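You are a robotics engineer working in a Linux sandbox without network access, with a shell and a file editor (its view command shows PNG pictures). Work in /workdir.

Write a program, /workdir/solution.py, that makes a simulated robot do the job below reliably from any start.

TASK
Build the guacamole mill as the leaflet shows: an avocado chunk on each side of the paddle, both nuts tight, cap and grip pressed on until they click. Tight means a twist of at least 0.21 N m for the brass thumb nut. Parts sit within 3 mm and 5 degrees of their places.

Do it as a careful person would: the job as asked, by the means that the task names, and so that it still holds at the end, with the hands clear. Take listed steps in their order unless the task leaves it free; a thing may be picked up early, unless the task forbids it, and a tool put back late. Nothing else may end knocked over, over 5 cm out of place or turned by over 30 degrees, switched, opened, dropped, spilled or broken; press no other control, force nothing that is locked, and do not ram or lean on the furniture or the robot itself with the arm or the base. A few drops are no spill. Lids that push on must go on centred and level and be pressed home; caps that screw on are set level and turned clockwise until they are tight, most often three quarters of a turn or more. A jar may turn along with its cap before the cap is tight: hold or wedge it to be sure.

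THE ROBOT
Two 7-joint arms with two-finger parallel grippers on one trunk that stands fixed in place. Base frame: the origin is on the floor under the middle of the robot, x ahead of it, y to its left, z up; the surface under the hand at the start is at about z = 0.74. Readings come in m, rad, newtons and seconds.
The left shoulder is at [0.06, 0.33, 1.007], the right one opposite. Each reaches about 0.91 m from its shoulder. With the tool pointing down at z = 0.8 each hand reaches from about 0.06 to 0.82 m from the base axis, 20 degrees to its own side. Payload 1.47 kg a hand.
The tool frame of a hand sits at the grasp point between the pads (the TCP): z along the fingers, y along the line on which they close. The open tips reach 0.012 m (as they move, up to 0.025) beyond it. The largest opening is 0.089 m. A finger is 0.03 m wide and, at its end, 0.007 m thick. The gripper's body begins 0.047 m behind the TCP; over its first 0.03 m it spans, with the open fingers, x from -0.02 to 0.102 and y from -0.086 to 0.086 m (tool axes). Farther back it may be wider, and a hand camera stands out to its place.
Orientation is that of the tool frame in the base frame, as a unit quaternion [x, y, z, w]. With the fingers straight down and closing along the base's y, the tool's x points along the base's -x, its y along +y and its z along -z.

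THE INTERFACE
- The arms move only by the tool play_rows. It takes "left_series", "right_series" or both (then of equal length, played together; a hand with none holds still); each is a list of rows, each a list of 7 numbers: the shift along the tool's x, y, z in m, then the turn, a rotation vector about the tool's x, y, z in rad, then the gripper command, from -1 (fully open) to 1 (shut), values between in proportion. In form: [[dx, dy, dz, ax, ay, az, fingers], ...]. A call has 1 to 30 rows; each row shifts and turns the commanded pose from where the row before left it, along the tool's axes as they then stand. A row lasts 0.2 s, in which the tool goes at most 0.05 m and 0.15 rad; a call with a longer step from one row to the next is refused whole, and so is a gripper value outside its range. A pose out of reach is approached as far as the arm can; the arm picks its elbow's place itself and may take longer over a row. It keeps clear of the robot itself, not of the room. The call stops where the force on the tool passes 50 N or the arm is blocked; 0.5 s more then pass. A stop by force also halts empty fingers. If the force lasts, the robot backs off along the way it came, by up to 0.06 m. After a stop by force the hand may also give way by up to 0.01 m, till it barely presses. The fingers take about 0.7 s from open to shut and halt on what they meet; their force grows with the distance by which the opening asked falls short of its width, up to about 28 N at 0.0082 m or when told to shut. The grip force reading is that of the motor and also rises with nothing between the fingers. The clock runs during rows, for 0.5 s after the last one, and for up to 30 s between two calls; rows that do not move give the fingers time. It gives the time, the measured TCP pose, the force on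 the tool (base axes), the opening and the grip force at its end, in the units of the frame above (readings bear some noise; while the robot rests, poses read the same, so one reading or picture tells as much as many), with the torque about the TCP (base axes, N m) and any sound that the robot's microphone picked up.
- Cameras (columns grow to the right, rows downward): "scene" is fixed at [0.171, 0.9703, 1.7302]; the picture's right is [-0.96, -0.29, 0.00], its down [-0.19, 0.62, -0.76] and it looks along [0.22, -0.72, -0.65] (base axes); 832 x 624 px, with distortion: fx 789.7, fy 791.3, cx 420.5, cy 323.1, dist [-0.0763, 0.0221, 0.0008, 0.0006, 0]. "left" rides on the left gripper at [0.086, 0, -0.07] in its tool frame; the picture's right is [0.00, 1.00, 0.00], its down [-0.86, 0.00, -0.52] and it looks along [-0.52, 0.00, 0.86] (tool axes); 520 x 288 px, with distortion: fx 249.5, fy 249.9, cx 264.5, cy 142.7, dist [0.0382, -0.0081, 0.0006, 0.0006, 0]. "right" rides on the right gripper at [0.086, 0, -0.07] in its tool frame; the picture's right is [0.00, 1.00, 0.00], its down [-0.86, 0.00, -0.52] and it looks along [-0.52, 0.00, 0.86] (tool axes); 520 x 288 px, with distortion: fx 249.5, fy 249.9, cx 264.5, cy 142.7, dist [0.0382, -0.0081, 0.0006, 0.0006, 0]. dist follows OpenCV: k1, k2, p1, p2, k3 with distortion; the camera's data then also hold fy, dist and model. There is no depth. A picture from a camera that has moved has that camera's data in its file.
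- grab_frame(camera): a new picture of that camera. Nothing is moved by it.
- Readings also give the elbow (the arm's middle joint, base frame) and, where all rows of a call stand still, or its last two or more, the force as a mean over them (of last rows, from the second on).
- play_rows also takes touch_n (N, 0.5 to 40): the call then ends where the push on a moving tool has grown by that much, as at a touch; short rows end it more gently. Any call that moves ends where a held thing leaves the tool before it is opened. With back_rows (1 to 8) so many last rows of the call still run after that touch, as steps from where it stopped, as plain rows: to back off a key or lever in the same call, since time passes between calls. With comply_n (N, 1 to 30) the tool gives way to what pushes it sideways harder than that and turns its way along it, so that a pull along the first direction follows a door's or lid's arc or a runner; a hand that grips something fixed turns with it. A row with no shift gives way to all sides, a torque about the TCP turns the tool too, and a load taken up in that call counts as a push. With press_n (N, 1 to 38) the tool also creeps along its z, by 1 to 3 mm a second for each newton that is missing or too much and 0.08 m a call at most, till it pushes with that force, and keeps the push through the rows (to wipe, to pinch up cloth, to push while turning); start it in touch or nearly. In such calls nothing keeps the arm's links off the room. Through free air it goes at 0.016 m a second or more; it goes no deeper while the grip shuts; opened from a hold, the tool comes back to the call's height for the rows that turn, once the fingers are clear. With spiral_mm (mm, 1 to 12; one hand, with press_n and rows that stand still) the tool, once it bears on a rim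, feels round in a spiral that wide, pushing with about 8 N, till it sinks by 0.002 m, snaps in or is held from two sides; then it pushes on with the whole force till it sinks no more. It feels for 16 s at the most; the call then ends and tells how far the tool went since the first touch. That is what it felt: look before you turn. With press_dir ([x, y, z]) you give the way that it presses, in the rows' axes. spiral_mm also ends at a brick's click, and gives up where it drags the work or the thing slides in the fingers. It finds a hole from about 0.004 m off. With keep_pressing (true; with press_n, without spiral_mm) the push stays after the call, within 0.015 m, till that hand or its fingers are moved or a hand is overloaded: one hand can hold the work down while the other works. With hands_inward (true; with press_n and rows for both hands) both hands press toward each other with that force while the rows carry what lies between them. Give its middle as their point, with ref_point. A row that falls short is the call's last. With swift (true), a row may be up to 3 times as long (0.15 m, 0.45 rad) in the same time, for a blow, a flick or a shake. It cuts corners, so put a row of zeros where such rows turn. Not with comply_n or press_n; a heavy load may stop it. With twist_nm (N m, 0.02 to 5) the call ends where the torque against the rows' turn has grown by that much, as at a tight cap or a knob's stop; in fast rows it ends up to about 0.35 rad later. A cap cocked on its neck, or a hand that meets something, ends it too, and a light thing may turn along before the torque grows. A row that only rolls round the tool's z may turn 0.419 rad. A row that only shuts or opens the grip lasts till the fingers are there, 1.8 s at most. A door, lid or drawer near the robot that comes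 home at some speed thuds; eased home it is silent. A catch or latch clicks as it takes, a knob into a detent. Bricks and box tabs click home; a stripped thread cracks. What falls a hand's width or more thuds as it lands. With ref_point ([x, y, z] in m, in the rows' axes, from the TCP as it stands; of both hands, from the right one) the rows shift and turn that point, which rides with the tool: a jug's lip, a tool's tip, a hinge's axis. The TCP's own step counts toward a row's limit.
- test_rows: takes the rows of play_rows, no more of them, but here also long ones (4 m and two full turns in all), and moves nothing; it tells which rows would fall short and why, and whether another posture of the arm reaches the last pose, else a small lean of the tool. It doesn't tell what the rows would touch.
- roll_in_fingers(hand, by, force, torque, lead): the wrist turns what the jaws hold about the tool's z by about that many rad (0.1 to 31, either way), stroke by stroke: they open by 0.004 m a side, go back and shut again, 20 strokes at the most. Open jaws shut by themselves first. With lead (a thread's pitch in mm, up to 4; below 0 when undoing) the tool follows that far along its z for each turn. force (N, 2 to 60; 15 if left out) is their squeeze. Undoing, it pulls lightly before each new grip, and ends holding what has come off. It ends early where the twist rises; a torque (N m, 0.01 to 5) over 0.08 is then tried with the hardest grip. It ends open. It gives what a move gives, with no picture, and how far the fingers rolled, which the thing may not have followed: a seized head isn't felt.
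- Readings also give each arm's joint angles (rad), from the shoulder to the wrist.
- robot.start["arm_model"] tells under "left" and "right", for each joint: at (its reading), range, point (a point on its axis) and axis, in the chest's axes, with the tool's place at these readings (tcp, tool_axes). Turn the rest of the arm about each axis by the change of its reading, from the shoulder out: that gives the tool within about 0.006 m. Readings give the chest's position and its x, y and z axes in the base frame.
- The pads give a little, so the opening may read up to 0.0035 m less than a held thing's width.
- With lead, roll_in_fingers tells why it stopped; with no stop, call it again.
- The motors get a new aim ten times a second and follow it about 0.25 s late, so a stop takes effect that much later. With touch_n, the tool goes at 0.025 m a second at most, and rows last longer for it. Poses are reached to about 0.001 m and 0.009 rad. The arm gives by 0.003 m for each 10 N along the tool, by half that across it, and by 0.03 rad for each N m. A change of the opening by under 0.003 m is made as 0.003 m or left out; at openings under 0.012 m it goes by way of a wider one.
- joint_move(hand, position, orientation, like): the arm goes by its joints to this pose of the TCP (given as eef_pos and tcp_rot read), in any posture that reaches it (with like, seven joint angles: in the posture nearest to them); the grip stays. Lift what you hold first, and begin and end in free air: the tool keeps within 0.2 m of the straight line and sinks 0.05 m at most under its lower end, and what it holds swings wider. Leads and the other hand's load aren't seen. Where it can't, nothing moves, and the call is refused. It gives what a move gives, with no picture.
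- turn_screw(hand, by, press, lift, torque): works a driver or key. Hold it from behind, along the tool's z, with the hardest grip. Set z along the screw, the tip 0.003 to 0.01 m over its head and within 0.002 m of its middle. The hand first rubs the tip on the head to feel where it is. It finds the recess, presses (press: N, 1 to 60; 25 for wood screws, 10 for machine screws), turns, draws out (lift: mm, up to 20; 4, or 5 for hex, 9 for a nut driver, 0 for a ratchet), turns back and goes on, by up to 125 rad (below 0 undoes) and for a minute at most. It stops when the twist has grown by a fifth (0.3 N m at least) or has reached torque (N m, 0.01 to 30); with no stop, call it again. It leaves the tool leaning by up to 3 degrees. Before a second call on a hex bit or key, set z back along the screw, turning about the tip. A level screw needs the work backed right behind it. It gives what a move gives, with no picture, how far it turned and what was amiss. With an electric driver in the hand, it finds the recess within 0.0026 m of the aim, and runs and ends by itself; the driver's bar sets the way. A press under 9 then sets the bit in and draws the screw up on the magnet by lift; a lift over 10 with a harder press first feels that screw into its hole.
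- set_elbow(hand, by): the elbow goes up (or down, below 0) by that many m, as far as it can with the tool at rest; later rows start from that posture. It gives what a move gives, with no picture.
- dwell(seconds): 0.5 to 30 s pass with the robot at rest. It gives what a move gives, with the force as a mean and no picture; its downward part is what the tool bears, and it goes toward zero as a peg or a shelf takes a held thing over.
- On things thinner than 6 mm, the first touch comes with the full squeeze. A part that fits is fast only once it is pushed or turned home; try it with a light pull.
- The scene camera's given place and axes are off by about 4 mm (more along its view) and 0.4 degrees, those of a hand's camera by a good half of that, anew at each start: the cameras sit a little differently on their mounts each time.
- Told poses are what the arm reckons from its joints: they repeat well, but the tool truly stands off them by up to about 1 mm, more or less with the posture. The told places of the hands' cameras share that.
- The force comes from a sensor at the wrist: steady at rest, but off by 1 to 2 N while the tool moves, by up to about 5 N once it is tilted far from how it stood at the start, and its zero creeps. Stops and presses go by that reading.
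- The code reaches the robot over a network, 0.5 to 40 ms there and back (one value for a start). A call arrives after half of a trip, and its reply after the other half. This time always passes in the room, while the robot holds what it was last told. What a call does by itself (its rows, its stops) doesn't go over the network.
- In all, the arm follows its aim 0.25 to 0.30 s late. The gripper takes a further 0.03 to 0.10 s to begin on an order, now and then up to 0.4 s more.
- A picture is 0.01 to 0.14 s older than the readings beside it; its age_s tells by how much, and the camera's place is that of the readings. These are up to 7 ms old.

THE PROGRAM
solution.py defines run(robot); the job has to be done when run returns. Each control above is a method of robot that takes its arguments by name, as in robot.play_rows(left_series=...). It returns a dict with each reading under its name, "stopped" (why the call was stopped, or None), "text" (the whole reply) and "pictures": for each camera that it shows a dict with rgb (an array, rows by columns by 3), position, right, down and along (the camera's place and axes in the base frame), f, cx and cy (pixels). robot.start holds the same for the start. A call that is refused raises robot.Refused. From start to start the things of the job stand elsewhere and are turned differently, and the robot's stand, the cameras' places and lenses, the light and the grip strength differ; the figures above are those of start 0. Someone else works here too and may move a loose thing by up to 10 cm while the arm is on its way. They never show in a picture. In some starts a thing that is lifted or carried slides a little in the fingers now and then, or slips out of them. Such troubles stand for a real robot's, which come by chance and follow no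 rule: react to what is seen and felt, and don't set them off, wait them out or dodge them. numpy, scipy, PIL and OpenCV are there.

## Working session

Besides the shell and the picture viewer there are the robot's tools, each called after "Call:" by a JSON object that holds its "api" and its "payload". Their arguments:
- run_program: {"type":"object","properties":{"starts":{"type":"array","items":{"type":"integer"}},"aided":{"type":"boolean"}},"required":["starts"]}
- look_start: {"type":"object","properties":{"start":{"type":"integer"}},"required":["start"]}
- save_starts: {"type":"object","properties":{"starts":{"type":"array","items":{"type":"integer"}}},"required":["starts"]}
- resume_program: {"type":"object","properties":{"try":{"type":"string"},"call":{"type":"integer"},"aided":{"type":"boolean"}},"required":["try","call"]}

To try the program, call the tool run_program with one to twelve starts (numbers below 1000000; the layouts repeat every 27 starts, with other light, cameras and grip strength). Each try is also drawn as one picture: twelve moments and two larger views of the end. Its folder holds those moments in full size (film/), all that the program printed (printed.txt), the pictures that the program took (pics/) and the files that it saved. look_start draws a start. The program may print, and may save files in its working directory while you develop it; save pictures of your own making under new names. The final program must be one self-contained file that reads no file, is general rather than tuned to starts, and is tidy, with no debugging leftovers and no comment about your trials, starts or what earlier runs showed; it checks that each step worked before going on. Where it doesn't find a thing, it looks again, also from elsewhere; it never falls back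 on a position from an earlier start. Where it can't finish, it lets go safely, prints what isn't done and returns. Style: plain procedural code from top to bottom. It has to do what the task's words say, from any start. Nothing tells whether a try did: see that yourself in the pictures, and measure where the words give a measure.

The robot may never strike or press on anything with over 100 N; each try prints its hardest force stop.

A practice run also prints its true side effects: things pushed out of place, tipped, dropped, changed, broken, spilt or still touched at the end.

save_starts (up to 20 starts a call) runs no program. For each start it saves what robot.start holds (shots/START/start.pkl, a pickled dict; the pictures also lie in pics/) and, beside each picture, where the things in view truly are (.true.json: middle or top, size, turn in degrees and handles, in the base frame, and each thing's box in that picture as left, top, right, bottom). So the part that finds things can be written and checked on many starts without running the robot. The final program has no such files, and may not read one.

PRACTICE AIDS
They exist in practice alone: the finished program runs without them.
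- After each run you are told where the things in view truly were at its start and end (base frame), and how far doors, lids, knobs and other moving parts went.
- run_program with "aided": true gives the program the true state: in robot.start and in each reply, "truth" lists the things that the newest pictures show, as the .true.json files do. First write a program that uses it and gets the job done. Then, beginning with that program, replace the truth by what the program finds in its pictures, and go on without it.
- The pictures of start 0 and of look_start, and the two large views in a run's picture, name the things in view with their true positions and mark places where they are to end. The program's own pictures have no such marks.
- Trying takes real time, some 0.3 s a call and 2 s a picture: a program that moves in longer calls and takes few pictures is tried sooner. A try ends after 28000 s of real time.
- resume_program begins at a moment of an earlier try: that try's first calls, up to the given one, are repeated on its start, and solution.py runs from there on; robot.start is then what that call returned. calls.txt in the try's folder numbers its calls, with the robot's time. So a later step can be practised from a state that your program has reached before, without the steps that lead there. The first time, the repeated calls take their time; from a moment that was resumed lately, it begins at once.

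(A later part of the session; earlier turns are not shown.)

```bash
cd /workdir/dev; cat 60_routes.py 62_survey.py 64_grips.py
```

```text
# ---------------------------------------------------------------- finding room for the hand

PARKED = {'right': frame([0.26, -0.35, 1.14], pointing_down(0)), 'left': frame([0.26, 0.56, 1.14], pointing_down(0.8))}
# The pegs and the paddle's socket on the board, and a fence before the things at the table's far left.
FIXTURES = np.vstack([*[lathe((4, 0), (4, 13), x=x, y=y) for x in (-5, 55) for y in (-330, -390)],
                      lathe((11, 0), (11, 16), x=-85, y=-345), slab(500, 1, 0, 100, y=545, spacing=12)])
# How to look at a spot, in order of choice: the camera's dip in degrees, and how much farther off it stays.
STEEP = ((90, 0), (90, 0.04), (78, 0), (90, 0.08), (78, 0.06), (90, 0.13), (64, 0), (64, 0.08))
SLANTING = ((55, 0), (62, 0), (55, 0.04), (62, 0.05), (55, 0.09), (62, 0.1))
AHEAD = np.radians([0, -15, 15, -30, 30, -50, 50, -90, 90])
# The room round the mill into which someone may push it while a hand is on its way.
MILL_YARD = slab(300, 380, 0, 199, corner=75, spacing=20)
COLUMNS = [lathe((70, 700), (70, 1000), x=x / MM, y=y / MM)[::3] for x, y in SHOULDERS.values()]


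def hand_boxes(opening):
    """The hand as boxes (low corner, high corner) in the tool's axes; the first four are its pads."""
    half, tip = opening / 2 / MM, tip_reach(opening) / MM
    finger = np.array([[[-15, half, tip - 11], [15, half + 7.5, tip]], [[-16, half, tip - 45], [16, half + 13.5, tip - 11]],
                       [[-13, half, tip - 55], [13, half + 24, tip - 45]], [[-13, half, tip - 66], [13, half + 38, tip - 55]],
                       [[-8, half + 10, -85], [8, 52 + 0.76 * half, tip - 63]]])
    fingers = np.stack([finger, np.sort(finger * [1, -1, 1], axis=1)], 1).reshape(-1, 2, 3)
    return MM * np.concatenate([fingers, [
        [[-24, -53, -70], [24, 53, -47]], [[-31, -53, -110], [31, 53, -70]], [[-40, -55, -230], [40, 55, -110]],
        [[-58, -18, -120], [-30, 18, -77]], [[73, -14, -100], [111, 14, -63]],
        [[55, -7, -112], [80, 7, -85]], [[30, -7, -130], [55, 7, -100]]]])


def box_corners(boxes):
    return np.stack([boxes[:, pick, [0, 1, 2]] for pick in np.ndindex(2, 2, 2)], 1).reshape(-1, 3)


def gap_to(points, pose, boxes):
    """The least distance from some points to boxes that ride on a pose, up to 5 cm."""
    local = apply(inverse(pose), points).astype(np.float32)
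    local = local[((local > boxes[:, 0].min(0) - 0.05) & (local < boxes[:, 1].max(0) + 0.05)).all(1)]
    gaps = [np.maximum(np.maximum(low - local, local - high), 0) for low, high in boxes.astype(np.float32)]
    return np.sqrt(min((gap * gap).sum(1).min(initial=0.0025) for gap in gaps))


def to_wall(points):
    return apply(inverse(STATE['bench']), points)[..., 1] - WALL


def headroom(poses, boxes):
    """For each pose, the least distance of boxes that ride on it from the bench, and from the wall less a margin."""
    points = box_corners(boxes) @ poses[:, :3, :3].transpose(0, 2, 1) + poses[:, None, :3, 3]
    return np.minimum(points[..., 2] - ground(points), to_wall(points) - 0.008).min(1)


def bulk_of(part):
    """The points of a part that the hand keeps clear of; a spacer on its side may be rolled away a little."""
    points = body_of(part)
    if 'spacer' in part['kind'] and lean_of(part['pose']) > 80:
        aside = unit(np.cross(part['pose'][:3, 2], Z))
        points -= 0.3 * np.outer((points - middle_of(part)) @ aside, aside)
    return points


def obstacles(*but):
    """Points on all that stands on the bench, but for some parts."""
    rim = slab(*(BOARD_HIGH - BOARD_LOW) / MM, 0, 0)[::2] + [*(BOARD_LOW + BOARD_HIGH) / 2, 0]
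    rim = rim[np.isclose(rim[:, :2], BOARD_LOW).any(1) | np.isclose(rim[:, :2], BOARD_HIGH).any(1)]
    points = np.vstack([apply(STATE['bench'], np.vstack([FIXTURES, rim])), *STATE['battens'], *COLUMNS,
                        *[bulk_of(part) for part in STATE['parts'] if not any(part is other for other in but)]])
    return points[np.unique(np.round(points / 0.003) @ [1e6, 1e3, 1], return_index=True)[1]]


def arm_gaps(hand, angles, points):
    """For rows of joint angles: the least distance of forearm and wrist from some points and from the wall."""
    joints = arm_frames(hand, angles)[1]
    balls = np.stack([joints[:, 3], (joints[:, 3] + joints[:, 4]) / 2, joints[:, 4], joints[:, 6]], 1)
    radii = np.array([0.1, 0.095, 0.095, 0.06])
    return (np.minimum(cKDTree(points).query(balls, distance_upper_bound=0.16)[0], to_wall(balls)) - radii).min(1)


def judge(hand, poses, openings, points, rise, least=None):
    """What each tool pose costs, coming down on it from above: infinite if it is out of reach or has no room."""
    least = least or STATE['least gap']
    poses, costs, shapes = np.array(poses), np.full(len(poses), np.inf), [hand_boxes(opening) for opening in openings]
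    roomy = np.min([headroom(poses, boxes) for boxes in shapes], 0) > least
    if not roomy.any():
        return costs
    angles, good = postures(hand, poses)
    above, good_above = postures(hand, [shifted(pose, Z * rise) for pose in poses], angles)
    good &= good_above & (np.abs(above - angles).max(1) < 0.5 + 3 * rise) & (arm_gaps(hand, angles, points) > 0.005)
    for index in np.flatnonzero(good & roomy):
        gap, height = min(0.05, to_wall(apply(poses[index], box_corners(shapes[0]))).min() / 2 - 0.007), 0.0
        while gap > least and height < rise + 0.004:
            here = gap_to(points, shifted(poses[index], Z * height), shapes[0])
            gap, height = min(gap, here + height / 20 * (here > least)), height + max(here, 0.004)
        if gap > least:
            wrist, stretched = np.abs(angles[index, 4:]), above[index, 3] < 0.72
            costs[index] = 4 * np.exp(-gap / 0.005) + 0.3 * wrist[0] + 0.1 * wrist[2] ** 2 + 2 * (wrist[2] > 2.85) + 3 * stretched
    return costs


def route_is_clear(hand, stations, points, margin):
    """Whether the hand and its load stay clear while the joints go evenly from each posture to the next."""
    path = np.vstack([np.linspace(a, b, int(np.abs(b - a).max() / (0.012 + 2 * margin)) + 2)
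                      for a, b in zip(stations, stations[1:])])
    poses = arm_frames(hand, path)[0]
    shapes = [(np.eye(4), hand_boxes(float(reading(hand, 'width'))))]
    if STATE['held']:
        body = KINDS[STATE['held']['part']['kind']]['body']
        strips = np.array_split(body[body[:, 1].argsort()], 8)
        shapes.append((STATE['held']['pose'], np.array([[strip.min(0), strip.max(0)] for strip in strips])))
    return (all(headroom(poses @ place, boxes).min() > margin for place, boxes in shapes)
            and all(gap_to(points, pose @ place, boxes) > margin for pose in poses[np.argsort(poses[:, 2, 3])] for place, boxes in shapes)
            and arm_gaps(hand, path, points).min() > -0.01)


def stations_over(hand, pose, angles, points, margin):
    """The clear poses at and straight over a pose that the arm reaches from its posture there, each with its posture."""
    poses = [shifted(pose, Z * rise) for rise in np.arange(11) * 0.025]
    above, good = postures(hand, poses, angles)
    above[0], good[0] = angles, True
    return [station for station, within in zip(zip(poses, above), np.cumprod(good))
            if within and route_is_clear(hand, [station[1]] * 2, points, margin)]


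def find_route(hand, goal, points, margin, detour):
    """The lowest clear route from straight over the tool to straight over a pose, as poses with postures, or None."""
    start, ways = STATE['aim'][hand], [[]]
    if detour:
        passes = [frame([x, y * (1 if hand == 'left' else -1), 1.14], pose[:3, :3])
                  for pose in (goal, start) for x, y in ((0.5, 0.15), (0.4, 0.3))]
        ways += [[(pose, angles)] for pose, angles, good in zip(passes, *postures(hand, passes)) if good]
    ladders = [stations_over(hand, start, reading(hand, 'joint angles'), points, margin),
               stations_over(hand, goal, postures(hand, [goal])[0][0], points, margin)]
    rungs = {tuple(sum(pose[2, 3] < height for pose, _ in ladder[:-1]) for ladder in ladders)
             for height in np.arange(0.75, 1.3, 0.025)} if all(ladders) else ()
    routes = [[ladders[0][up], *way, ladders[1][down]] for way in ways for up, down in sorted(rungs)]
    return next((route for route in routes if route_is_clear(hand, [angles for _, angles in route], points, margin)), None)


def travel(hand, goal):
    """Takes the tool to a pose: straight up, across by the joints, straight down; near the mill, from high up and slowly."""
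    other = HANDS[hand == 'right']
    if np.linalg.norm(STATE['aim'][other][:3, 3] - PARKED[other][:3, 3]) > 0.01 and goal is not PARKED[hand]:
        travel(other, PARKED[other])
    points, yard = obstacles(*[STATE['held']['part']] if STATE['held'] else []), apply(placed('base')[0]['pose'], MILL_YARD)
    near_mill = not route_is_clear(hand, postures(hand, [goal] * 2)[0], yard, 0.03)
    route = near_mill and find_route(hand, goal, np.vstack([points, yard]), 0.014, False)
    for margin, detour in ((0.02, False), (0.01, False), (0.02, True), (0.007, True), (0.003, True)):
        route = route or find_route(hand, goal, points, margin, detour)
    if not route:
        raise Setback(f'no clear route for the {hand} hand')
    if route[0][0][2, 3] > STATE['aim'][hand][2, 3]:
        go(hand, route[0][0], stride=0.03)
    for pose, angles in route[1:]:
        swing_to(hand, pose, angles)
    if route[-1][0][2, 3] > goal[2, 3]:
        go(hand, goal, **{'stride': 0.005, 'touch_n': 8} if near_mill else {'stride': 0.03})


def hands_for(spot):
    """The hands that may work at a spot, the handier one first."""
    return ('left', 'right') if spot[1] > STATE['bench'][1, 3] + 0.12 else ('right', 'left')[:1 + (spot[1] > -0.2)]


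def view_of(spot, distance, headings=None, hand=None, vantages=STEEP):
    """Takes a picture of a spot from the handiest place, with the camera toward one of some headings, the first if it can."""
    points, choices = obstacles(), np.arange(12) * np.pi / 6 if headings is None else headings
    for hand in [hand] if hand else hands_for(spot):
        for dip, further in vantages:
            axes = [pointing_down(angle, np.radians(dip - 90) + CAMERA_DIP) for angle in choices]
            poses = [frame(spot - tool @ apply(CAMERA_MOUNT, Z * (distance + further)), tool) for tool in axes]
            costs = judge(hand, poses, [float(reading(hand, 'width'))], points, 0.02, least=0.022)
            costs += 0 if headings is None else 2 * np.abs(wrap(headings - headings[0], np.pi))
            if np.isfinite(costs.min()):
                travel(hand, poses[costs.argmin()])
                return look(hand)
    raise Setback('there is no place to look from')


# ---------------------------------------------------------------- looking over the bench

# Places for the camera over the bench, in the axes of the mill's base: hand, x, y and heading.
LOOKOUTS = (('right', -0.13, -0.05, 1.57), ('right', -0.02, -0.2, 1.57), ('right', -0.13, -0.3, -1.57),
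            ('right', 0.03, -0.36, -1.57), ('left', -0.13, 0.36, 1.57), ('left', -0.07, 0.2, -1.57))
SURE, SEEN = 0.45, 0.3


def overhead(place, heading):
    """The tool's pose with its camera at a place and looking straight down."""
    axes = pointing_down(heading, CAMERA_DIP)
    return frame(place - axes @ CAMERA_MOUNT[:3, 3], axes)


def find_base():
    """Raises the hands, finds the mill's base and returns the pictures taken."""
    pictures = STATE['robot'].start['pictures']
    views = [make_view(hand, pictures[hand], FULL_OPENING, STATE['mount'][hand]) for hand in HANDS]
    for hand in HANDS:
        if STATE['aim'][hand][2, 3] < 1.07:
            lift(hand, 1.08 - STATE['aim'][hand][2, 3], stride=0.025)
    swing_to('left', PARKED['left'], postures('left', [PARKED['left']])[0][0])
    for place in ([0.5, -0.08, 1.22], [0.45, -0.25, 1.22], [0.45, 0.08, 1.22]):
        goal = overhead(place, np.pi / 2)
        swing_to('right', goal, postures('right', [goal])[0][0])
        views.append(look('right'))
        for part in sort_out(sightings('base', views) + sightings('deck', views), []):
            if part['kind'] == 'base' and part['score'] > 0.5:
                part.update(pose=part['pose'] @ frame(axes=turn(Z * np.pi * (part['pose'][0, 0] < 0))), placed=True)
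                STATE['parts'], STATE['bench'] = [part], part['pose']
                return views[2:]
    raise Setback('the base of the mill is not to be seen')


def find_leaflet(views):
    """Finds the leaflet behind the mill, so that the hands keep clear of it."""
    def pose_of(x, y, heading):
        return STATE['bench'] @ frame([x, y, TABLE_TOP - BOARD_TOP], turn(Z * heading))

    best = np.array([0.17, 0.0, 0.0])
    for scale in (4, 2, 2, 1):
        for step in np.diag([0.007, 0.012, 0.03]) * scale:
            best = max((best + k * step for k in range(-2, 3)), key=lambda at: cover('leaflet', pose_of(*at), views))
    pose = fit('leaflet', pose_of(*best), views, (8, 8, 0.1), (0.1, 0.1, 3))[0]
    STATE['parts'].append({'kind': 'leaflet', 'pose': pose, 'score': 1.0, 'placed': True})


def loose(kind=None):
    held = STATE['held'] and STATE['held']['part']
    return [part for part in STATE['parts'] if not part['placed'] and part is not held and kind in (None, part['kind'])]


def placed(kind):
    return [part for part in STATE['parts'] if part['placed'] and part['kind'] == kind]


def notice(views, afresh=None):
    """Brings the loose parts up to date with new pictures; looks anew for those in doubt, and for one kind."""
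    for view in views:
        view.pop('clear', None)
    parts = loose()
    for part in parts:
        points = body_of(part)[::5]
        seen = [view for view in views if sample(clear_pixels(view), project(view, points)[None]).mean() > 0.6
                and unit(view['eye'][:3, 3] - points[0])[2] > 0.5]
        if seen:
            pose, part['score'] = settle(part['kind'], part['pose'], seen, 3, (5, 3, 2))
            part['pose'] = pose if part['score'] > SURE else part['pose']
    others = [part for part in STATE['parts'] if not any(part is one for one in parts)]
    for kind, traits in KINDS.items():
        known = sum(part['kind'] == kind and part['score'] > SURE for part in STATE['parts'])
        if known < traits['count'] or kind == afresh:
            parts += sightings(kind, views)
    STATE['parts'] = others + sort_out(parts, others)


def survey(shift=(0, 0)):
    """Takes pictures of the whole bench from above."""
    views = []
    for hand, x, y, heading in LOOKOUTS:
        goal = overhead(apply(STATE['bench'], [x + shift[0], y + shift[1], 0.39]), heading)
        if postures(hand, [goal])[1][0]:
            travel(hand, goal)
            set_opening(hand, FULL_OPENING)
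            views.append(look(hand))
    return views


def take_stock():
    """Finds the base, the leaflet and the parts, and with their help the true mounts of the cameras."""
    views = find_base() + survey()
    find_leaflet(views)
    notice(views)
    marks = [part for part in STATE['parts']
             if part['score'] > 0.6 and lean_of(part['pose']) < 2 and part['kind'] not in ('leaflet', 'crank')]
    for hand in HANDS:
        own = [view for view in views if view['hand'] == hand]
        STATE['mount'][hand] = calibrate(own, marks) if own else STATE['mount'][hand]
    for part in loose() + placed('base'):
        part['pose'] = settle(part['kind'], part['pose'], views, 2, (3, 2))[0]
        length, spots = BATTENS.get(part['kind'], (0, ()))
        on_board = shifted(part['pose'], Z * (BOARD_TOP - part['pose'][2, 3]))
        STATE['battens'] += [apply(on_board, slab(length, 12, 0, 9, y=y, spacing=3)) for y in spots]


# ---------------------------------------------------------------- choosing a grip

def pinch(point, width, bite, pitch=0, aside=0, spin=0, roll=0, cost=0.0):
    """A way to hold a part: the pads close on a point of it, so far within their tips and aside (mm, degrees)."""
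    axes = turn(Z * np.radians(spin)) @ turn(X * np.radians(roll)) @ pointing_down(0, np.radians(pitch))
    place = np.multiply(point, MM) - axes @ [aside * MM, 0, tip_reach(width * MM) - bite * MM]
    return {'pose': frame(place, axes), 'width': width * MM, 'cost': cost}


def from_above(point, width, depth, pitches=(0, -15, 15), spins=(0,), roll=0):
    """Pinches from above, in which the pads reach so deep under a point at the top of the part."""
    return [pinch(np.subtract(point, Z * (depth - 15 * abs(np.sin(np.radians(pitch))))), width, 0, pitch, 0, spin, roll,
                  cost=abs(pitch) / 10) for pitch in pitches for spin in spins]


def across(height, width, depth, pitches, cost=0):
    """Pinches for a turned part that lies on its side, in which a corner of the pads reaches so deep past its axis."""
    return [pinch((np.sign(pitch) * depth, 0, height), width, 0, pitch, 15 * np.sign(pitch * (90 - abs(pitch))),
                  cost=cost + abs(abs(pitch) - 45) / 25 + 7 / depth) for pitch in pitches]


def tube_grips(length, width):
    return (from_above((0, 0, length), width, 20) + across(length - 16, width, 7.5, (-45, 45, -60, 60, -30, 30, -75, 75))
            + across(8, width, 6, (-70, 70), cost=3))


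GRIPS = {
    'long spacer': tube_grips(75, 20),
    'short spacer': tube_grips(60, 20),
    'bowl': [grip for side in (-1, 1) for grip in from_above((0, side * 58, 56), 6, 15, roll=-15 * side)],
    'deck': from_above((63.5, 0, 12), 17, 16, spins=(-90, 90)),
    'hopper': [grip for side in (-1, 1) for grip in from_above((0, side * 59, 66), 5, 17, roll=-12 * side)],
    'sieve': from_above((0, 0, 19), 22, 13),
    'paddle': from_above((0, 0, 106), 10, 30, (0,), range(0, 180, 15)) + from_above((0, 0, 106), 10, 25, (-15, 15), (0, 90)),
    'chunk': [pinch((x, 0, 19), 42, 4.5, pitch * side, 0, 90 + 90 * side)
              for x, pitch in ((-7, 13), (-7, 11), (-3, 8), (-5, 7), (-3, 6), (0, 4)) for side in (1, -1)],
    'bridge': from_above((0, 0, 14), 30, 11, spins=(90,)),
    'nut': from_above((0, 0, 14), 29, 11, (0,)),
    'crank': from_above((0, -24, 12), 24, 9.5, spins=(-90, 90)),
    'cap': from_above((0, 0, 18), 18, 14),
    'grip': from_above((0, 0, 35), 26, 20) + across(22, 26, 9.5, (-45, 45, -60, 60, -30, 30)),
}
# Further grips that serve only to set a part down where it is easier to take.
ROUGH_GRIPS = {
    'long spacer': [grip for height in (37, 60) for depth in (7.5, 3) for grip in across(height, 20, depth, (-90, 90))],
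    'short spacer': [grip for depth in (7.5, 3) for grip in across(30, 20, depth, (-90, 90))],
    'bridge': [grip for y in (-55, 55) for grip in from_above((0, y, 14), 30, 11, (0,), (-90, 90))]
    + [pinch((0, y, z), 30, 0, pitch, 0, 90, cost=4) for y, z, pitch in ((-90, 6, 50), (-97, 3, 36), (-100, 2, 30))],
    'chunk': from_above((-5, 0, 29), 42, 20, (0, -15, 15, -30, 30), (0, 180)),
    'nut': [pinch((0, 0, 9.5), 29, bite, pitch, aside, cost=4 / bite + abs(aside) / 10 + abs(pitch) / 60)
            for bite in (2.5, 5) for pitch in (0, 20, -20, 40, -40, 60, -60, 90, -90) for aside in (-9, 0, 9)]
    + [pinch((0, 0, 12), 29, 0, pitch, 15 * np.sign(pitch), cost=4) for pitch in (120, -120, 130, -130)],
    'cap': across(15, 18, 6.5, (-45, 45, -38, 38)) + across(13, 18, 6.5, (-30, 30)) + across(8, 18, 6.5, (-90, 90)),
    'grip': across(22, 26, 9.5, (-90, 90)),
}


def symmetries(kind, flips=False):
    """The turns that leave a kind of part looking the same."""
    traits = KINDS[kind]
    turns = [frame(axes=turn(Z * 2 * np.pi * k / traits['turns'])) for k in range(traits['turns'])]
    over = frame(Z * traits['height'], turn(X * np.pi))
    return turns + [over @ one for one in turns if flips and traits['flips']]


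def release_opening(width):
    """How far the fingers open to let go of a part; a wide part leaves little room."""
    return width + (0.008 if width < 0.04 else 0.004)


def best_seat(hand, kind, grip, seats, points, limit=np.inf):
    """For a part held in a grip: the cost, the part's pose and the tool's pose at the handiest of some seats."""
    best, pads = (limit, None, None), hand_boxes(grip['width'])[:4]
    for seat in sorted(seats, key=lambda seat: seat['cost']):
        if seat['cost'] < best[0]:
            poses = [seat['pose'] @ one @ grip['pose'] for one in symmetries(kind)]
            costs = judge(hand, poses, [release_opening(grip['width']), grip['width']], points, seat['rise']) + seat['cost']
            costs[[cost < best[0] and gap_to(points, pose, pads) < 0.5 * MM for pose, cost in zip(poses, costs)]] = np.inf
            if costs.min() < best[0]:
                best = (costs.min(), seat, poses[costs.argmin()])
    return best


def plan_pick(part, grips, seats, *without):
    """The handiest way to take a part to one of some seats, if some other parts were not there, or None."""
    kind, plans = part['kind'], []
    points, others = obstacles(*without), obstacles(part, *without)
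    stands = [part['pose'] @ one for one in symmetries(kind, flips=True)]
    for rank, hand in enumerate(hands_for(middle_of(part))):
        for grip in sorted(grips, key=lambda grip: grip['cost']):
            least = min([plan['cost'] for plan in plans], default=np.inf) - grip['cost'] - rank
            at_seat = None
            options = [stand for stand in stands if (stand @ grip['pose'])[2, 2] < -0.45]
            for spare in (0.022, 0.012, 0.006) if options and least > 0 else ():
                costs = judge(hand, [stand @ grip['pose'] for stand in options],
                              [grip['width'] + spare, grip['width']], points, HOVER)
                costs += [2 * ((stand @ grip['pose'])[2, 0] < -0.4) for stand in options]
                if costs.min() < least:
                    at_seat = best_seat(hand, kind, grip, seats, others, least)[0] if at_seat is None else at_seat
                    cost = costs.min() + at_seat
                    if cost < least:
                        least = cost
                        plans.append({'cost': cost + grip['cost'] + rank, 'hand': hand, 'grip': grip, 'seats': seats,
                                      'stand': options[costs.argmin()], 'opening': grip['width'] + spare})
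    return min(plans, key=lambda plan: plan['cost'], default=None)
```

```bash
cd /workdir/dev; cat 66_seats.py 75_job.py dbg.py
```

```text
# ---------------------------------------------------------------- the places in the mill

RODS_AT = [(0, -92), (0, 92)]
# For each kind, in the leaflet's order: the part that shows where it goes, its spots on that part, its height there,
# and the heights above its place at which it may catch on the way down, each with the play that it has (all in mm).
PLACES = {
    'long spacer': ('base', RODS_AT, 22, {177: 0.8}),
    'bowl': ('base', [(0, 0)], 22, {5: 1.2}),
    'deck': ('base', [(0, 0)], 97, {102: 0.8}),
    'hopper': ('deck', [(0, 0)], -6, {18: 1.2}),
    'sieve': ('hopper', [(0, 0)], 3.5, {15: 1.2}),
    'paddle': ('sieve', [(0, 0)], 3.5, {16: 0.8}),
    'chunk': ('paddle', [(28, 0), (-28, 0)], 0, {}),
    'short spacer': ('deck', RODS_AT, 12, {90: 0.8}),
    'bridge': ('paddle', [(0, 0)], 71, {57: 2, 47: 1.2, 35.5: 0.7, 31: 0.8}),
    'nut': ('bridge', RODS_AT, 14, {16: 0.8}),
    'crank': ('paddle', [(0, 0)], 106, {22: 0.9, 12: 0.7}),
    'cap': ('crank', [(0, 0)], 12, {10: 0.8}),
    'grip': ('crank', [(0, -62)], 12, {20: 0.8}),
}
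ON_RODS = ('long spacer', 'deck', 'short spacer', 'bridge')
# For parts that fit only when rightly turned: how far from their middle a turn takes up their play.
LEVERS = {'deck': ROD_Y, 'bridge': ROD_Y, 'crank': 0.016}
PECKS = 45
# From how far over their places some parts may be let go, where the hand has no room lower down (mm).
DROPS = {'long spacer': (0, 20, 40, 60), 'short spacer': (0, 20, 40, 60), 'chunk': (2, 5, 9, 16, 20, 25, 30)}
# The heights over their places under which parts have found their way in, to be let go, turned or pressed (mm).
LOW_ENOUGH = {'bowl': 2.2, 'nut': 11, 'cap': 4, 'grip': 6}
THREAD, TIGHT = 1.25 * MM, 0.3
# The crank hangs a little on the shaft's key, and turns on it by so much to either side (rad).
CRANK_SAG, CRANK_PLAY = 0.06, 0.05
SOFT_SQUEEZE = 2 * MM
HOVER, SQUEEZE_OPENING = 0.06, 0.058
# The room that the mill takes up as it grows.
MILL = np.vstack([slab(150, 230, 0, 109, spacing=12), lathe((64, 109), (64, 157)), slab(30, 220, 109, 199, spacing=12)])


def places(kind):
    """The poses of a kind of part in the finished mill."""
    guide, spots, z, _ = PLACES[kind]
    pose = placed(guide)[0]['pose']
    pointer = placed({'chunk': 'paddle', 'crank': 'paddle', 'nut': 'bridge'}.get(kind, 'deck')) or placed('base')
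    level = turn(Z * wrap(heading_of(pointer[0]['pose']), np.pi))
    axes = pose[:3, :3] if guide == 'crank' else level
    if kind == 'chunk':
        pose = shifted(pose, (placed('deck')[0]['pose'] - pose)[:3, 3] * [0.5, 0.5, 0])
    return [frame(pose[:3, 3] + axes @ [x * MM, y * MM, z * MM], axes if kind == 'grip' else level @ turn(Z * np.pi * (x < 0)))
            for x, y in spots]


def free_seats(kind, but=None):
    """Where a part may be let go: at a place that no other has taken, or, where it can slide home, some way above it."""
    seats = []
    for index, pose in enumerate(places(kind)):
        if not any(part['place'] == index and part is not but for part in placed(kind)):
            for short in np.multiply(DROPS.get(kind, [0]), MM):
                catches = {height * MM - short: room * MM for height, room in PLACES[kind][3].items()}
                rise = max([0.016 if kind == 'nut' else 0.04 - short, *catches]) + 0.018
                seats.append({'place': index, 'pose': shifted(pose, Z * short), 'short': short, 'catches': catches,
                              'rise': rise, 'cost': short * (5 if catches else 300)})
    return seats


def serving_hands():
    """The hands that reach over the middle of the mill."""
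    over = frame(apply(placed('base')[0]['pose'], Z * 0.26), pointing_down(0))
    return [hand for hand in HANDS if postures(hand, [over])[1][0]] or HANDS


def pick_cost(hand, kind, pose, points):
    """What it would cost to take a part with a pose in a grip that brings it to its place, or stands a nut or the cap up."""
    lying = lean_of(pose) > 45
    standing_up = {'nut': across(9.5, 29, 3, (45, -45)), 'cap': ROUGH_GRIPS['cap'][:2]}
    grips = standing_up[kind] if lying and kind in standing_up else GRIPS[kind][:6]
    turns = symmetries(kind, flips=True)[::2 if KINDS[kind]['turns'] > 2 and not lying else 1]
    tools = [pose @ one @ grip['pose'] for grip in grips for one in turns]
    tools, width = [tool for tool in tools if tool[2, 2] < -0.45], GRIPS[kind][0]['width']
    return judge(hand, tools, [width + 0.012, width], points, HOVER).min() if tools else np.inf


def spare_seats(part):
    """Free spots on the bench where a part may be set down, upright or else on its side, and be taken again with ease."""
    kind, found = part['kind'], []
    others = np.vstack([obstacles(part), apply(placed('base')[0]['pose'], MILL)])
    taken = cKDTree(np.vstack([others[others[:, 2] > BOARD_TOP + 2 * MM], body_of(part)])[:, :2])
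    spots = apply(STATE['bench'], np.stack(np.meshgrid(np.arange(-0.21, 0.24, 0.01), np.arange(-0.5, 0.51, 0.01), [0]), -1))
    spots = spots.reshape(-1, 3)
    hands = serving_hands()
    reach = np.min([np.linalg.norm(spots[:, :2] - SHOULDERS[hand], axis=1) for hand in hands], 0)
    spots = spots[(reach > 0.26) & (reach < 0.66) & (taken.query(spots[:, :2])[0] > 0.03)]
    for lean in (0,) if lean_of(part['pose']) < 70 else (90,) if lean_of(part['pose']) > 135 else (0, 90):
        for heading in np.arange(4 if lean else max(1, 4 // KINDS[kind]['turns'])) * np.pi / 2:
            shape = resting(kind, np.zeros(3), heading, lean, 0)
            plan = np.unique(np.round(apply(shape, KINDS[kind]['body'])[:, :2] / 0.008), axis=0) * 0.008
            points = spots[:, None] + np.c_[plan, np.zeros(len(plan))]
            room, beyond = taken.query(points[..., :2], distance_upper_bound=0.1)[0].min(1), off_board(points)
            costs = np.linalg.norm(spots - middle_of(part), axis=1) + 6 * np.exp(-room / 0.03)
            to_edges = apply(inverse(STATE['bench']), points)[..., :2].min(1) - [TABLE_EDGE + 0.025, WALL + 0.06]
            costs[(room < 0.016) | (beyond.max(1) > -0.006) & (beyond.min(1) < 0.015) | (to_edges.min(1) < 0)] = np.inf
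            for _ in range(6):
                spot, cost = spots[costs.argmin()], costs.min()
                costs[np.linalg.norm(spots - spot, axis=1) < 0.06] = np.inf
                pose = shifted(shape, [*spot[:2], ground(spot)])
                hand = min(hands, key=lambda hand: np.linalg.norm(spot[:2] - SHOULDERS[hand]))
                cost += pick_cost(hand, kind, pose, others) + lean / (8 if kind in ('nut', 'cap') else 30) if np.isfinite(cost) else 0
                found += [(cost, pose)] if np.isfinite(cost) else []
    return [{'pose': shifted(pose, Z * short), 'short': short, 'catches': {}, 'rise': HOVER, 'cost': cost + 100 * short}
            for cost, pose in sorted(found, key=lambda pair: pair[0])[:16]
            for short in ((0, 0.005, 0.009, 0.012) if kind in ('nut', 'cap', 'bridge') else (0,))]


def plan_aside(part, *without):
    return plan_pick(part, GRIPS[part['kind']] + ROUGH_GRIPS.get(part['kind'], []), spare_seats(part), *without)


def first_to_move(part, plan_for):
    """The loose neighbour of a part without which there would be a plan for it, or None."""
    near = cKDTree(body_of(part))
    gaps = [(near.query(body_of(other))[0].min(), other) for other in loose() if other is not part]
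    for gap, other in sorted(gaps, key=lambda pair: pair[0])[:3]:
        if gap < 0.07 and plan_for(other) and plan_aside(other):
            return other
    return None


def in_the_way(part):
    """Which part to set aside, if there is no way to bring a part straight to its place: a neighbour or the part itself."""
    seats = free_seats(part['kind'])
    return (first_to_move(part, lambda other: plan_pick(part, GRIPS[part['kind']], seats, other))
            or plan_aside(part) and part or first_to_move(part, lambda other: plan_aside(part, other)))


def under_deck():
    """The loose parts that could not be taken from under the deck's edge."""
    deck = cKDTree(apply(places('deck')[0], DECK)[:, :2])
    return [part for part in loose() if part['kind'] != 'deck' and deck.query(body_of(part)[:, :2])[0].min() < 0.042]


# ---------------------------------------------------------------- the steps

def put_in(kind, choice):
    """Brings a loose part of a kind to its place, or first makes that possible."""
    part, views = find(kind, choice)
    plan = plan_pick(part, GRIPS[kind], free_seats(kind))
    if plan is None:
        return set_aside(in_the_way(part) or part)
    log('plan', plan['hand'], round(plan['cost'], 2), plan['opening'], 'tool lean %.0f' % (180 - lean_of(plan['stand'] @ plan['grip']['pose'])))
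    guide = PLACES[kind][0]
    if placed(guide)[0].get('seen by') != plan['hand']:
        inspect(plan['hand'], [guide])
    take(part, plan, views)
    install(carry_to(free_seats(kind)))


def install(seat):
    STATE['heard'] = ''
    lower_into(seat)
    fasten(seat)
    let_go(seat)


def put_right(part):
    """Takes hold of a part in the mill again: a nut, the crank or the cap to work it there, another to set it down better."""
    kind = part['kind']
    seats = [seat for seat in free_seats(kind, part) if seat['place'] == part['place']]
    plan = plan_pick(part, GRIPS[kind], seats)
    part['mended'] = part.get('mended', 0) + 1
    if plan is None:
        raise Setback(f'there is no way to take hold of the {kind} again')
    if kind in ('nut', 'crank', 'cap'):
        seize(part, plan)
        STATE['heard'], STATE['held']['seat'] = '', seats[0]
        fasten(seats[0])
        let_go(seats[0])
    else:
        take(part, plan)
        install(carry_to(seats))


def is_astray(part):
    """Whether a part that nothing guides into its place sits too far off it."""
    place = places(part['kind'])[part['place']]
    turned = abs(wrap(heading_of(part['pose']) - heading_of(place), np.pi)) * (KINDS[part['kind']]['turns'] < 3)
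    off = np.linalg.norm(part['pose'][:2, 3] - place[:2, 3])
    log('off', part['kind'], round(off, 4), round(np.degrees(turned), 1))
    most_off, most_turned = {'bowl': (2.8, 9), 'paddle': (9, 3), 'chunk': (4, 8), 'crank': (9, 2.5)}.get(part['kind'], (15, 90))
    return off > most_off * MM or turned > np.radians(most_turned)


def lies_elsewhere(part):
    """Looks over the bench for a part that does not show in its place."""
    kind, count = part['kind'], len(loose(part['kind']))
    forget(part)
    notice(survey(), afresh=kind)
    if sum(other['score'] > SURE for other in loose(kind)) > count:
        return True
    STATE['parts'] = [other for other in STATE['parts'] if other['placed'] or other['score'] > SURE] + [part]
    return False


def review(part):
    """Looks at a part that was let go in the mill, and does what it still needs."""
    kind = part['kind']
    inspect(part['hand'], [kind])
    if part['score'] < SEEN and not (part['felt'] or part.get('fast')):
        inspect(part['hand'], [kind], heading=np.pi / 2)
        if part['score'] < SEEN and lies_elsewhere(part):
            return
    if kind == 'grip' and not part.get('fast'):
        squeeze_grip(part)
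    elif kind in ('nut', 'cap') and not part.get('fast') or is_astray(part) and part.get('mended', 0) < 2:
        put_right(part)
    else:
        part['home'] = True


def advance(kind, choice):
    """Does the next thing that the step for a kind of part needs."""
    waiting = [part for part in placed(kind) if not part['home']]
    if waiting:
        review(waiting[0])
    elif kind == 'deck' and under_deck():
        set_aside(under_deck()[0])
    else:
        put_in(kind, choice)


def forget(part):
    STATE['parts'] = [other for other in STATE['parts'] if other is not part]


def recover():
    """After a setback: returns what a hand still holds, gives up what it has lost, and doubts the mill's place."""
    held = STATE['held']
    if STATE['grip']:
        STATE['grip']['cost'] += 1
    for part in STATE['parts']:
        part.pop('seen by', None)
    if held and is_held():
        put_back()
    elif held:
        seat = held['seat']
        off = held_pose()[:3, 3] - seat['pose'][:3, 3]
        if 'place' in seat and np.linalg.norm(off[:2]) < 5 * MM and off[2] < max([0.012, *seat['catches']]):
            let_go(seat)
        else:
            forget(held['part'])
    STATE.update(held=None, grip=None)


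def undone():
    """The kinds of parts that are not yet all home, in the leaflet's order."""
    if 'pop' in STATE['heard']:
        STATE['heard'] = ''
        for part in placed('cap'):
            part.update(fast=False, home=False)
    return [kind for kind in PLACES if sum(part['home'] for part in placed(kind)) < KINDS[kind]['count']]


def attempt(action, *arguments):
    """Does something; returns whether it went without a setback."""
    try:
        action(*arguments)
        return True
    except Setback as setback:
        print(f'Setback: {setback}.')
        log('SETBACK', setback)
        peek('right')
        peek('left')
        return False


def run(robot):
    get_ready(robot)
    tries, setbacks = collections.Counter(), collections.Counter()
    ready = attempt(take_stock)
    while ready and undone():
        kind = undone()[0]
        tries[kind] += 1
        STATE['least gap'] = (1.5 if tries[kind] < 8 else 0.6) * MM
        if tries[kind] > 20 or setbacks[kind] > 6:
            break
        log(checkpoint(kind))
        if STATE['held'] or not attempt(advance, kind, setbacks[kind]):
            setbacks[kind] += 1
            attempt(recover)
    if STATE['held']:
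        attempt(recover)
    for hand in HANDS if ready else ():
        attempt(travel, hand, PARKED[hand])
    print(f"Not done: {', '.join(undone())}." if undone() else 'The mill is built.')


import pickle as _pk, time as _tm, base64 as _b64, zlib as _zl, traceback as _tb
np.set_printoptions(precision=4, suppress=True, linewidth=200, legacy='1.25') if np.__version__ >= '2' else np.set_printoptions(precision=4, suppress=True, linewidth=200)
_command = command
_LOG = {'n': 0}
class _Enough(Exception): pass
_run = run
def run(robot):
    try: _run(robot)
    except _Enough: print('dev time limit', undone())
def log(*a):
    with open('log.txt', 'a') as f: print('%6.1f' % STATE['readings']['time'], *a, file=f)
def checkpoint(name):
    if 'tag' not in _LOG:
        for p in STATE['parts']: log(p['kind'], '%.2f' % p['score'], middle_of(p), '%.0f' % lean_of(p['pose']))
    _LOG['tag'] = name
    if STATE['readings']['time'] - _LOG.setdefault('t0', STATE['readings']['time']) > 2000: raise _Enough()
    d = {k: v for k, v in STATE.items() if k not in ('robot', 'readings')}
    d['readings'] = {k: v for k, v in STATE['readings'].items() if k not in ('pictures', 'truth', 'text')}
    d['start'] = {k: STATE['robot'].start[k] for k in ('arm_model', 'chest position')}
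    _pk.dump(d, open('ck%03d.pkl' % _LOG['n'], 'wb')); return '===== %s checkpoint %d real %d' % (name, _LOG['n'], _tm.time() % 100000)
def peek(hand):
    look(hand)
_get_ready, _take_stock = get_ready, take_stock
def get_ready(robot):
    _LOG['resumed'] = RESUME and robot.start['time'] > 1
    restore(robot, *RESUME) if _LOG['resumed'] else _get_ready(robot)
def take_stock():
    if not _LOG['resumed']: _take_stock()
def restore(robot, blob, n):
    d = _pk.loads(_zl.decompress(_b64.b64decode(blob)))
    robot.start.update(d.pop('start')); STATE.update({'heard': '', 'wood': {}, 'least gap': 0.0015, **d}, robot=robot); _LOG['n'] = n
def command(name, **k):
    h = k.get('hand') or k.get('camera') or ('left' if 'left_series' in k else 'right')
    _LOG['n'] += 1
    try:
        r = _command(name, **k)
    except Setback as e:
        log('#%d' % _LOG['n'], name, 'REFUSED', e); raise
    if name == 'grab_frame':
        _pk.dump({'pic': r['pictures'][h], 'hand': h, 'width': STATE['readings'].get(h + '_width'), 'mount': STATE['mount'].get(h), 'truth': r.get('truth'), 'tag': _LOG.get('tag'), 'parts': STATE.get('parts'), 'held': STATE.get('held'), 'bench': STATE.get('bench'), 'battens': STATE.get('battens'), 'wood': dict(STATE['wood'])}, open('v%03d.pkl' % _LOG['n'], 'wb'))
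        log('#%d' % _LOG['n'], 'look', h)
    elif name != 'dwell':
        o = {a: b for a, b in k.items() if not a.endswith('series') and a not in ('press_dir', 'hand', 'position', 'orientation', 'like')}
        extra = {a: b for a, b in r.items() if not a.startswith(('left_', 'right_', 'chest', 'left j', 'right j')) and a not in ('time', 'text', 'stopped', 'pictures', 'truth')}
        log('#%d' % _LOG['n'], name[:4], h[0], o or '', np.array(r[h + '_eef_pos']), 'F', r[h + '_ft_force'], 'T', r[h + '_ft_torque'], 'w', r[h + '_width'], r[h + '_gripper_force'], (r['stopped'] or '').replace('the force on the tool changed by as much as was asked', 'TOUCH').split('; the commanded')[0][:200], extra or '')
    return r
```

```bash
cd /workdir/dev; sed -n 1,290p 70_steps.py
```

```text
# ---------------------------------------------------------------- taking a part

def seen_at(kind, spot, views):
    """The loose part of a kind that some new pictures show at a spot, or None."""
    notice(views, afresh=kind)
    log('close look', kind, [(round(p['score'], 2), middle_of(p), round(lean_of(p['pose']))) for p in loose(kind)])
    seen = [part for part in loose(kind) if part['score'] > SURE and np.linalg.norm(middle_of(part) - spot) < 0.025]
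    return max(seen, key=lambda part: part['score'], default=None)


def brightness(view, pose, points):
    return sample(view['image'].mean(2), project(view, apply(pose, points))[None])


def sharpest_rest(kind, spot, views):
    """Of all the ways in which a small part may rest at a spot, the one whose outline follows the edges most closely."""
    def sharpness(pose):
        offsets, strength = np.vstack([part_rows(view, kind, pose, 2) for view in views])[:, 6:8].T
        return np.mean(strength * np.exp(-((offsets - np.clip(np.median(offsets), -0.5, 0.5)) / 0.7) ** 2))

    poses = [resting(kind, spot, heading, lean, level) for lean, level in KINDS[kind]['rests']
             for heading in np.arange(12 if lean else 1) * np.pi / 6]
    poses = [settle(kind, pose, views, 4, (6, 3, 2))[0] for pose in poses if can_rest(kind, pose)]
    return max([settle(kind, pose, views, 2, (3, 2))[0] for pose in poses], key=sharpness)


def hole_is_misplaced(kind, pose, view):
    """Whether a picture shows the hole of a lying cap or grip at the other end than was thought."""
    facing = unit(view['eye'][:3, 3] - apply(pose, KINDS[kind]['middle'])) @ pose[:3, 2]
    radius, contrast = {'cap': (0.0045, 0.55), 'grip': (0.0075, 0.78)}[kind]
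    face = np.vstack([circle(share * radius, KINDS[kind]['height'] * (facing > 0)) for share in (0.2, 0.45, 0.75, 1)])
    dark, bright = np.percentile(brightness(view, pose, face), [10, 75])
    log('hole', kind, 'facing', round(facing, 2), round(dark / bright, 2), round(bright))
    return abs(facing) > 0.3 and (dark < contrast * bright) == (facing > 0)


def right_way_round(part, views):
    """The pose of a part that looks much the same another way round, by what tells the two apart in the last picture."""
    kind, view = part['kind'], views[-1]
    pose = sharpest_rest(kind, middle_of(part), views) if kind == 'cap' else part['pose']
    end_for_end = pose @ frame(Z * KINDS[kind]['height'], turn(X * np.pi))
    if kind == 'crank':
        pose = max(pose, pose @ frame(-Y * 0.062, turn(Z * np.pi)), key=lambda pose: brightness(view, pose, PIN_TOP).mean())
    elif kind == 'nut' and abs(pose[2, 2]) > 0.99:
        pose = max(pose, end_for_end, key=lambda pose: settle(kind, pose, [view], 4)[1])
    elif kind in ('cap', 'grip') and lean_of(pose) > 45 and hole_is_misplaced(kind, pose, view):
        pose = end_for_end
    return pose if pose is part['pose'] else settle(kind, pose, views, 3, (5, 3, 2))[0]


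def close_look(part):
    """Looks from close by at where a loose part was; returns it as it lies now, or None, and the pictures.

    A picture from above does not tell how a nut, the cap or a lying grip rests, so these get a slanting one too."""
    kind, spot = part['kind'], middle_of(part)
    size = np.ptp(KINDS[kind]['body'], axis=0).max()
    views = [view_of(spot, 0.18 + size / 2, AHEAD if size > 0.2 else None)]
    part = seen_at(kind, spot, views)
    if part and (kind in ('nut', 'cap') or kind == 'grip' and lean_of(part['pose']) > 45):
        pose = sharpest_rest(kind, middle_of(part), views) if kind == 'cap' else part['pose']
        turns = np.radians(np.arange(90, 450, 30) if kind == 'nut' else np.add.outer([0, -15, 15, -30, 30], [0, 180]).ravel())
        headings = np.arctan2(pose[1, 2], pose[0, 2]) + turns if lean_of(pose) > 4 else None
        views.append(view_of(middle_of(part), 0.18, headings, vantages=SLANTING))
        part = seen_at(kind, spot, views)
    if part:
        part['pose'] = right_way_round(part, views)
        log('way round', kind, middle_of(part), round(lean_of(part['pose'])), part['pose'][:3, 2], round(np.degrees(heading_of(part['pose']))))
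    return part, views


def find(kind, choice=0):
    """Finds a loose part of a kind, if need be by looking over the whole bench again; returns it and some pictures."""
    for shift in (None, (0, 0), (0.06, 0.07), (-0.04, -0.08)):
        if shift:
            notice(survey(shift), afresh=kind)
        for _ in range(3):
            known = sorted([part for part in loose(kind) if part['score'] > SURE], key=lambda part: lean_of(part['pose']))
            part, views = close_look(known[choice % len(known)]) if known else (None, [])
            if part:
                return part, views
    raise Setback(f'no {kind} is to be seen')


def hover_over(part, plan, views):
    """Brings the open hand over a part and looks whether it is still there; returns its pose for the grip."""
    hand, grip, kind = plan['hand'], plan['grip'], part['kind']
    travel(hand, shifted(plan['stand'] @ grip['pose'], Z * HOVER))
    set_opening(hand, plan['opening'])
    if part['placed']:
        return plan['stand']
    view = look(hand)
    guesses = [part['pose']]
    if kind in BATTENS:
        guesses = [shifted(part['pose'], Z * (level - part['pose'][2, 3])) for _, level in KINDS[kind]['rests']]
    pose = max((settle(kind, guess, [view, *views], 2, (6, 3, 2)) for guess in guesses), key=lambda fitted: fitted[1])[0]
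    share = fit(kind, pose, [view], (1, 1, 1), (0.3, 0.3, 1), reaches=(4, 3))[1]
    log('hover', kind, round(share, 2), pose[:3, 3] - part['pose'][:3, 3], round(lean_of(pose)))
    if share < 0.3:
        raise Setback(f'the {kind} is no longer where it was')
    spin = swing(plan['stand'][:3, 2], pose[:3, 2] * np.sign(pose[:3, 2] @ plan['stand'][:3, 2]))
    stand = pose @ inverse(part['pose']) @ plan['stand']
    part['pose'] = pose
    return frame(stand[:3, 3], spin @ plan['stand'][:3, :3]) if KINDS[kind]['turns'] > 2 else stand


def held_pose():
    held = STATE['held']
    return shifted(tool_pose(held['hand']) @ held['pose'], Z * held['higher'])


def tool_for(pose):
    """The tool's pose at which the held part has a pose."""
    return shifted(pose, -Z * STATE['held']['higher']) @ inverse(STATE['held']['pose'])


def check_hold(resting_still=False):
    """Finds in a picture how the held part sits in the fingers, where it may have slid or swung.

    While the part still rests on the bench, this also tells how much higher it is than camera and arm make it out."""
    held = STATE['held']
    view, kind = look(held['hand']), held['part']['kind']
    tool = view['tool']
    pads = apply(tool, Z * (tip_reach(held['width']) - 0.007))
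    axes = np.c_[unit(np.cross(tool[:3, 1], Z)), tool[:3, 1], unit(np.cross(np.cross(tool[:3, 1], Z), tool[:3, 1]))]
    roll = 4 if kind in ('bowl', 'hopper') else 0.4
    doubts = [((0.3, 0.3, 1.3), (roll, 0.5, 0.4), (5, 3, 2))] if resting_still else [
        ((0.3, 0.2, 0.6), (roll, 1, 0.4), (5, 3, 2)), ((1, 0.3, 4), (roll, 5, 0.6), (16, 10, 6, 3, 2))]
    fits = [fit(kind, tool @ held['pose'], [view], shift, tip, axes, pads, reaches) for shift, tip, reaches in doubts]
    for pose, share in fits:
        change = inverse(tool @ held['pose']) @ pose
        log('in hand', round(share, 2), (tool @ held['pose'])[:3, :3] @ change[:3, 3] @ axes, np.degrees(turn_of(pose @ inverse(tool @ held['pose'])) @ axes))
    pose, share = fits[-1] if fits[-1][1] > fits[0][1] + 0.08 else fits[0]
    if kind == 'crank':
        pose = fit('keyhole', pose, [view], (1, 1, 0.01), (0.01, 0.01, 0.01), reaches=(4, 3, 2))[0]
    if resting_still:
        held['higher'] = (tool @ held['pose'] - pose)[2, 3]
    held['pose'] = inverse(tool) @ pose
    return share


def seize(part, plan, views=()):
    """Goes down on a part and closes the fingers on it."""
    hand, grip, kind = plan['hand'], plan['grip'], part['kind']
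    stand = hover_over(part, plan, views)
    goal, STATE['grip'] = stand @ grip['pose'], grip
    go(hand, shifted(goal, Z * min(0.045, STATE['aim'][hand][2, 3] - goal[2, 3])), stride=0.01)
    stopped = move(hand, shifted(goal, Z * 0.02), stride=0.004, touch_n=4) or move(hand, goal, stride=0.003, touch_n=4)
    if stopped and tool_pose(hand)[2, 3] > goal[2, 3] + 2 * MM:
        raise Setback(f'the fingers met something on their way to the {kind}')
    set_opening(hand, grip['width'] - SOFT_SQUEEZE if kind == 'chunk' else 0)
    width = float(reading(hand, 'width'))
    if abs(width - grip['width']) > 4.5 * MM or width < 0.7 * MM:
        set_opening(hand, plan['opening'])
        raise Setback(f'the fingers did not close on the {kind} as they should')
    miss = inverse(tool_pose(hand)) @ goal
    origin = {'pose': stand, 'short': 0, 'catches': {}, 'rise': HOVER, **({'place': part['place']} if part['placed'] else {})}
    STATE['held'] = {'hand': hand, 'part': part, 'width': grip['width'], 'from': origin, 'seat': origin, 'higher': 0.0,
                     'pose': frame(miss[:3, 3] * [1, 0, 1], turn(turn_of(miss) * Y)) @ inverse(grip['pose'])}
    part['placed'] = False


def take(part, plan, views=()):
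    """Seizes a part and lifts it."""
    seize(part, plan, views)
    check_hold(resting_still=True)
    lift(plan['hand'], 0.012, stride=0.004)
    lift(plan['hand'], HOVER - 0.012)


def is_held():
    """Whether the fingers still bear on what they took; for the soft grip on a chunk, a picture may have to tell."""
    hand, kind = STATE['held']['hand'], STATE['held']['part']['kind']
    return reading(hand, 'width') > 0.5 * MM and (reading(hand, 'gripper_force') > 0.6 or kind == 'chunk' and check_hold() > 0.5)


def check_still_held():
    held = STATE['held']
    if not is_held() or reading(held['hand'], 'width') < held['width'] - 6 * MM:
        raise Setback(f"the {held['part']['kind']} has slipped")


# ---------------------------------------------------------------- setting a part down

def carry_to(seats):
    """Carries the held part to over the handiest of some seats; returns the seat with the part's pose in it."""
    held = STATE['held']
    hand, kind = held['hand'], held['part']['kind']
    for _ in range(3):
        grip = {'pose': inverse(held['pose']), 'width': held['width']}
        _, seat, tool = best_seat(hand, kind, grip, seats, obstacles(held['part']))
        if seat is None:
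            raise Setback(f'there is no room to set the {kind} down as it is held')
        goal = tool @ held['pose']
        travel(hand, shifted(tool, Z * seat['rise']))
        held['seat'] = {**seat, 'pose': goal}
        check_still_held()
        if check_hold() < 0.25:
            raise Setback(f'the {kind} does not sit in the fingers as it should')
        if np.linalg.norm(turn_of(grip['pose'] @ held['pose'])) < 0.06:
            return held['seat']
    raise Setback(f'the {kind} keeps shifting in the fingers')


def height_over(seat):
    return held_pose()[2, 3] - seat['pose'][2, 3]


def sink(seat, end, touch):
    """Lowers the held part straight to a height over its seat, slowly where it may catch; returns whether it met something."""
    hand, height, rows = STATE['held']['hand'], height_over(seat), []
    down, goal = -STATE['aim'][hand][2, :3], shifted(STATE['aim'][hand], Z * (end - height))
    while height > end + 1e-4:
        near = any(-4 * MM < height - catch < 6 * MM for catch in [*seat['catches'], 0])
        step = min(1.3 * MM if near else 4 * MM, height - end)
        rows.append([*(down * step).tolist(), 0, 0, 0, STATE['fingers'][hand]])
        height -= step
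    stopped = play(hand, rows, touch_n=touch)
    note_aim(hand, goal, stopped)
    return bool(stopped)


def push_on_part():
    """The force on the held part, beyond what the tool bore with it in free air."""
    return reading(STATE['held']['hand'], 'ft_force') - STATE['held']['weight']


def peck_in(seat, play_room, lever):
    """Taps the held part down at the likeliest spots not yet tried, till it goes in; its seat then lies there.

    With a lever, the distance from the part's middle at which it has to fit, its turn is searched too."""
    hand, start, pose = STATE['held']['hand'], STATE['aim'][STATE['held']['hand']], held_pose()
    axes = np.c_[np.cross(unit(start[:3, 1] * [1, 1, 0]), Z), unit(start[:3, 1] * [1, 1, 0]), Z]
    across_hole, turned = np.linspace(-4.5, 4.5, 31) * MM, np.linspace(-1.6, 1.6, 9) * MM if lever else [0]
    spots = np.stack(np.meshgrid(across_hole, across_hole, turned), -1).reshape(-1, 3)
    odds = np.exp(-np.linalg.norm(spots / MM / [1.1, 0.75, 0.45], axis=1))
    for _ in range(PECKS):
        spot = spots[odds.argmax()]
        above = nudged(start, pose[:3, 3], axes, [*spot[:2], 2 * MM, 0, 0, spot[2] / (lever or 1)])
        raised = shifted(STATE['aim'][hand], Z * (above[2, 3] - STATE['aim'][hand][2, 3]))
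        go(hand, raised, above, above, shifted(above, -Z * 5.5 * MM), stride=0.003)
        check_still_held()
        moved = held_pose()[:3, 3] - pose[:3, 3]
        reached = np.r_[moved @ axes[:, :2], turn_of(held_pose() @ inverse(pose))[2] * lever]
        log('peck', spot * 1000, reached * 1000, round(moved[2] * 1000, 1), push_on_part())
        if push_on_part()[2] < 2.5 or moved[2] < -2.7 * MM:
            seat['pose'] = shifted(seat['pose'], (held_pose() - seat['pose'])[:3, 3] * [1, 1, 0])
            return
        for centre, share in ((reached, 0.8), (spot, 0.3)):
            odds *= 1 - share * np.exp(-(np.linalg.norm(spots - centre, axis=1) / play_room) ** 4)
    raise Setback(f"the {STATE['held']['part']['kind']} does not find its way in")


def wiggle_down(depth):
    """Lowers the held part in small circles and rocks it a little, past a ledge or a tight spot."""
    hand, centre = STATE['held']['hand'], held_pose()[:3, 3]
    rounds = [(np.cos(row * np.pi / 4), np.sin(row * np.pi / 4), row / 16) for row in range(16)] + [(0, 0, 1)]
    move(hand, *[nudged(STATE['aim'][hand], centre, np.eye(3), [1.3 * MM * x, 1.3 * MM * y, -depth * share, 0.015 * x, 0.015 * y, 0])
                 for x, y, share in rounds], touch_n=12)


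def slide_down(seat, end, enough):
    """Lowers the held part toward a height over its seat till it is low enough, and works it in where it catches.

    Returns whether it has come to bear on something."""
    kind, lowest, stalls = STATE['held']['part']['kind'], np.inf, 0
    last_catch = min(seat['catches'], default=-np.inf)
    while stalls < (4 if seat['catches'] else 1):
        on_rods = kind in ON_RODS and height_over(seat) < last_catch - 3 * MM
        touched = sink(seat, end, touch=2.5 if kind == 'chunk' else 9 if on_rods else 4)
        height = height_over(seat)
        log('height', round(height, 4), held_pose()[:2, 3] - seat['pose'][:2, 3], touched)
        check_still_held()
        if height < enough:
            return touched or push_on_part()[2] > 2.5
        stalls, lowest = (stalls + 1) * (height > lowest - 1.5 * MM), min(lowest, height)
        catch = min(seat['catches'], key=lambda catch: abs(height - catch), default=np.inf)
        if stalls and abs(height - catch) < 3.5 * MM:
            peck_in(seat, seat['catches'][catch], LEVERS.get(kind, 0) * (catch == last_catch))
        elif stalls and seat['catches']:
            wiggle_down(min(height - end, 0.006))
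    raise Setback(f'the {kind} does not go into its place')


def line_up(seat, height):
    """Lowers the held part to a height over its seat in short steps, and takes up what the arm strays from its aim."""
    hand = STATE['held']['hand']
    for rest in (0.004, 0.002, 0):
        go(hand, shifted(seat['pose'], Z * (height + rest)) @ inverse(held_pose()) @ STATE['aim'][hand], stride=0.002)
```

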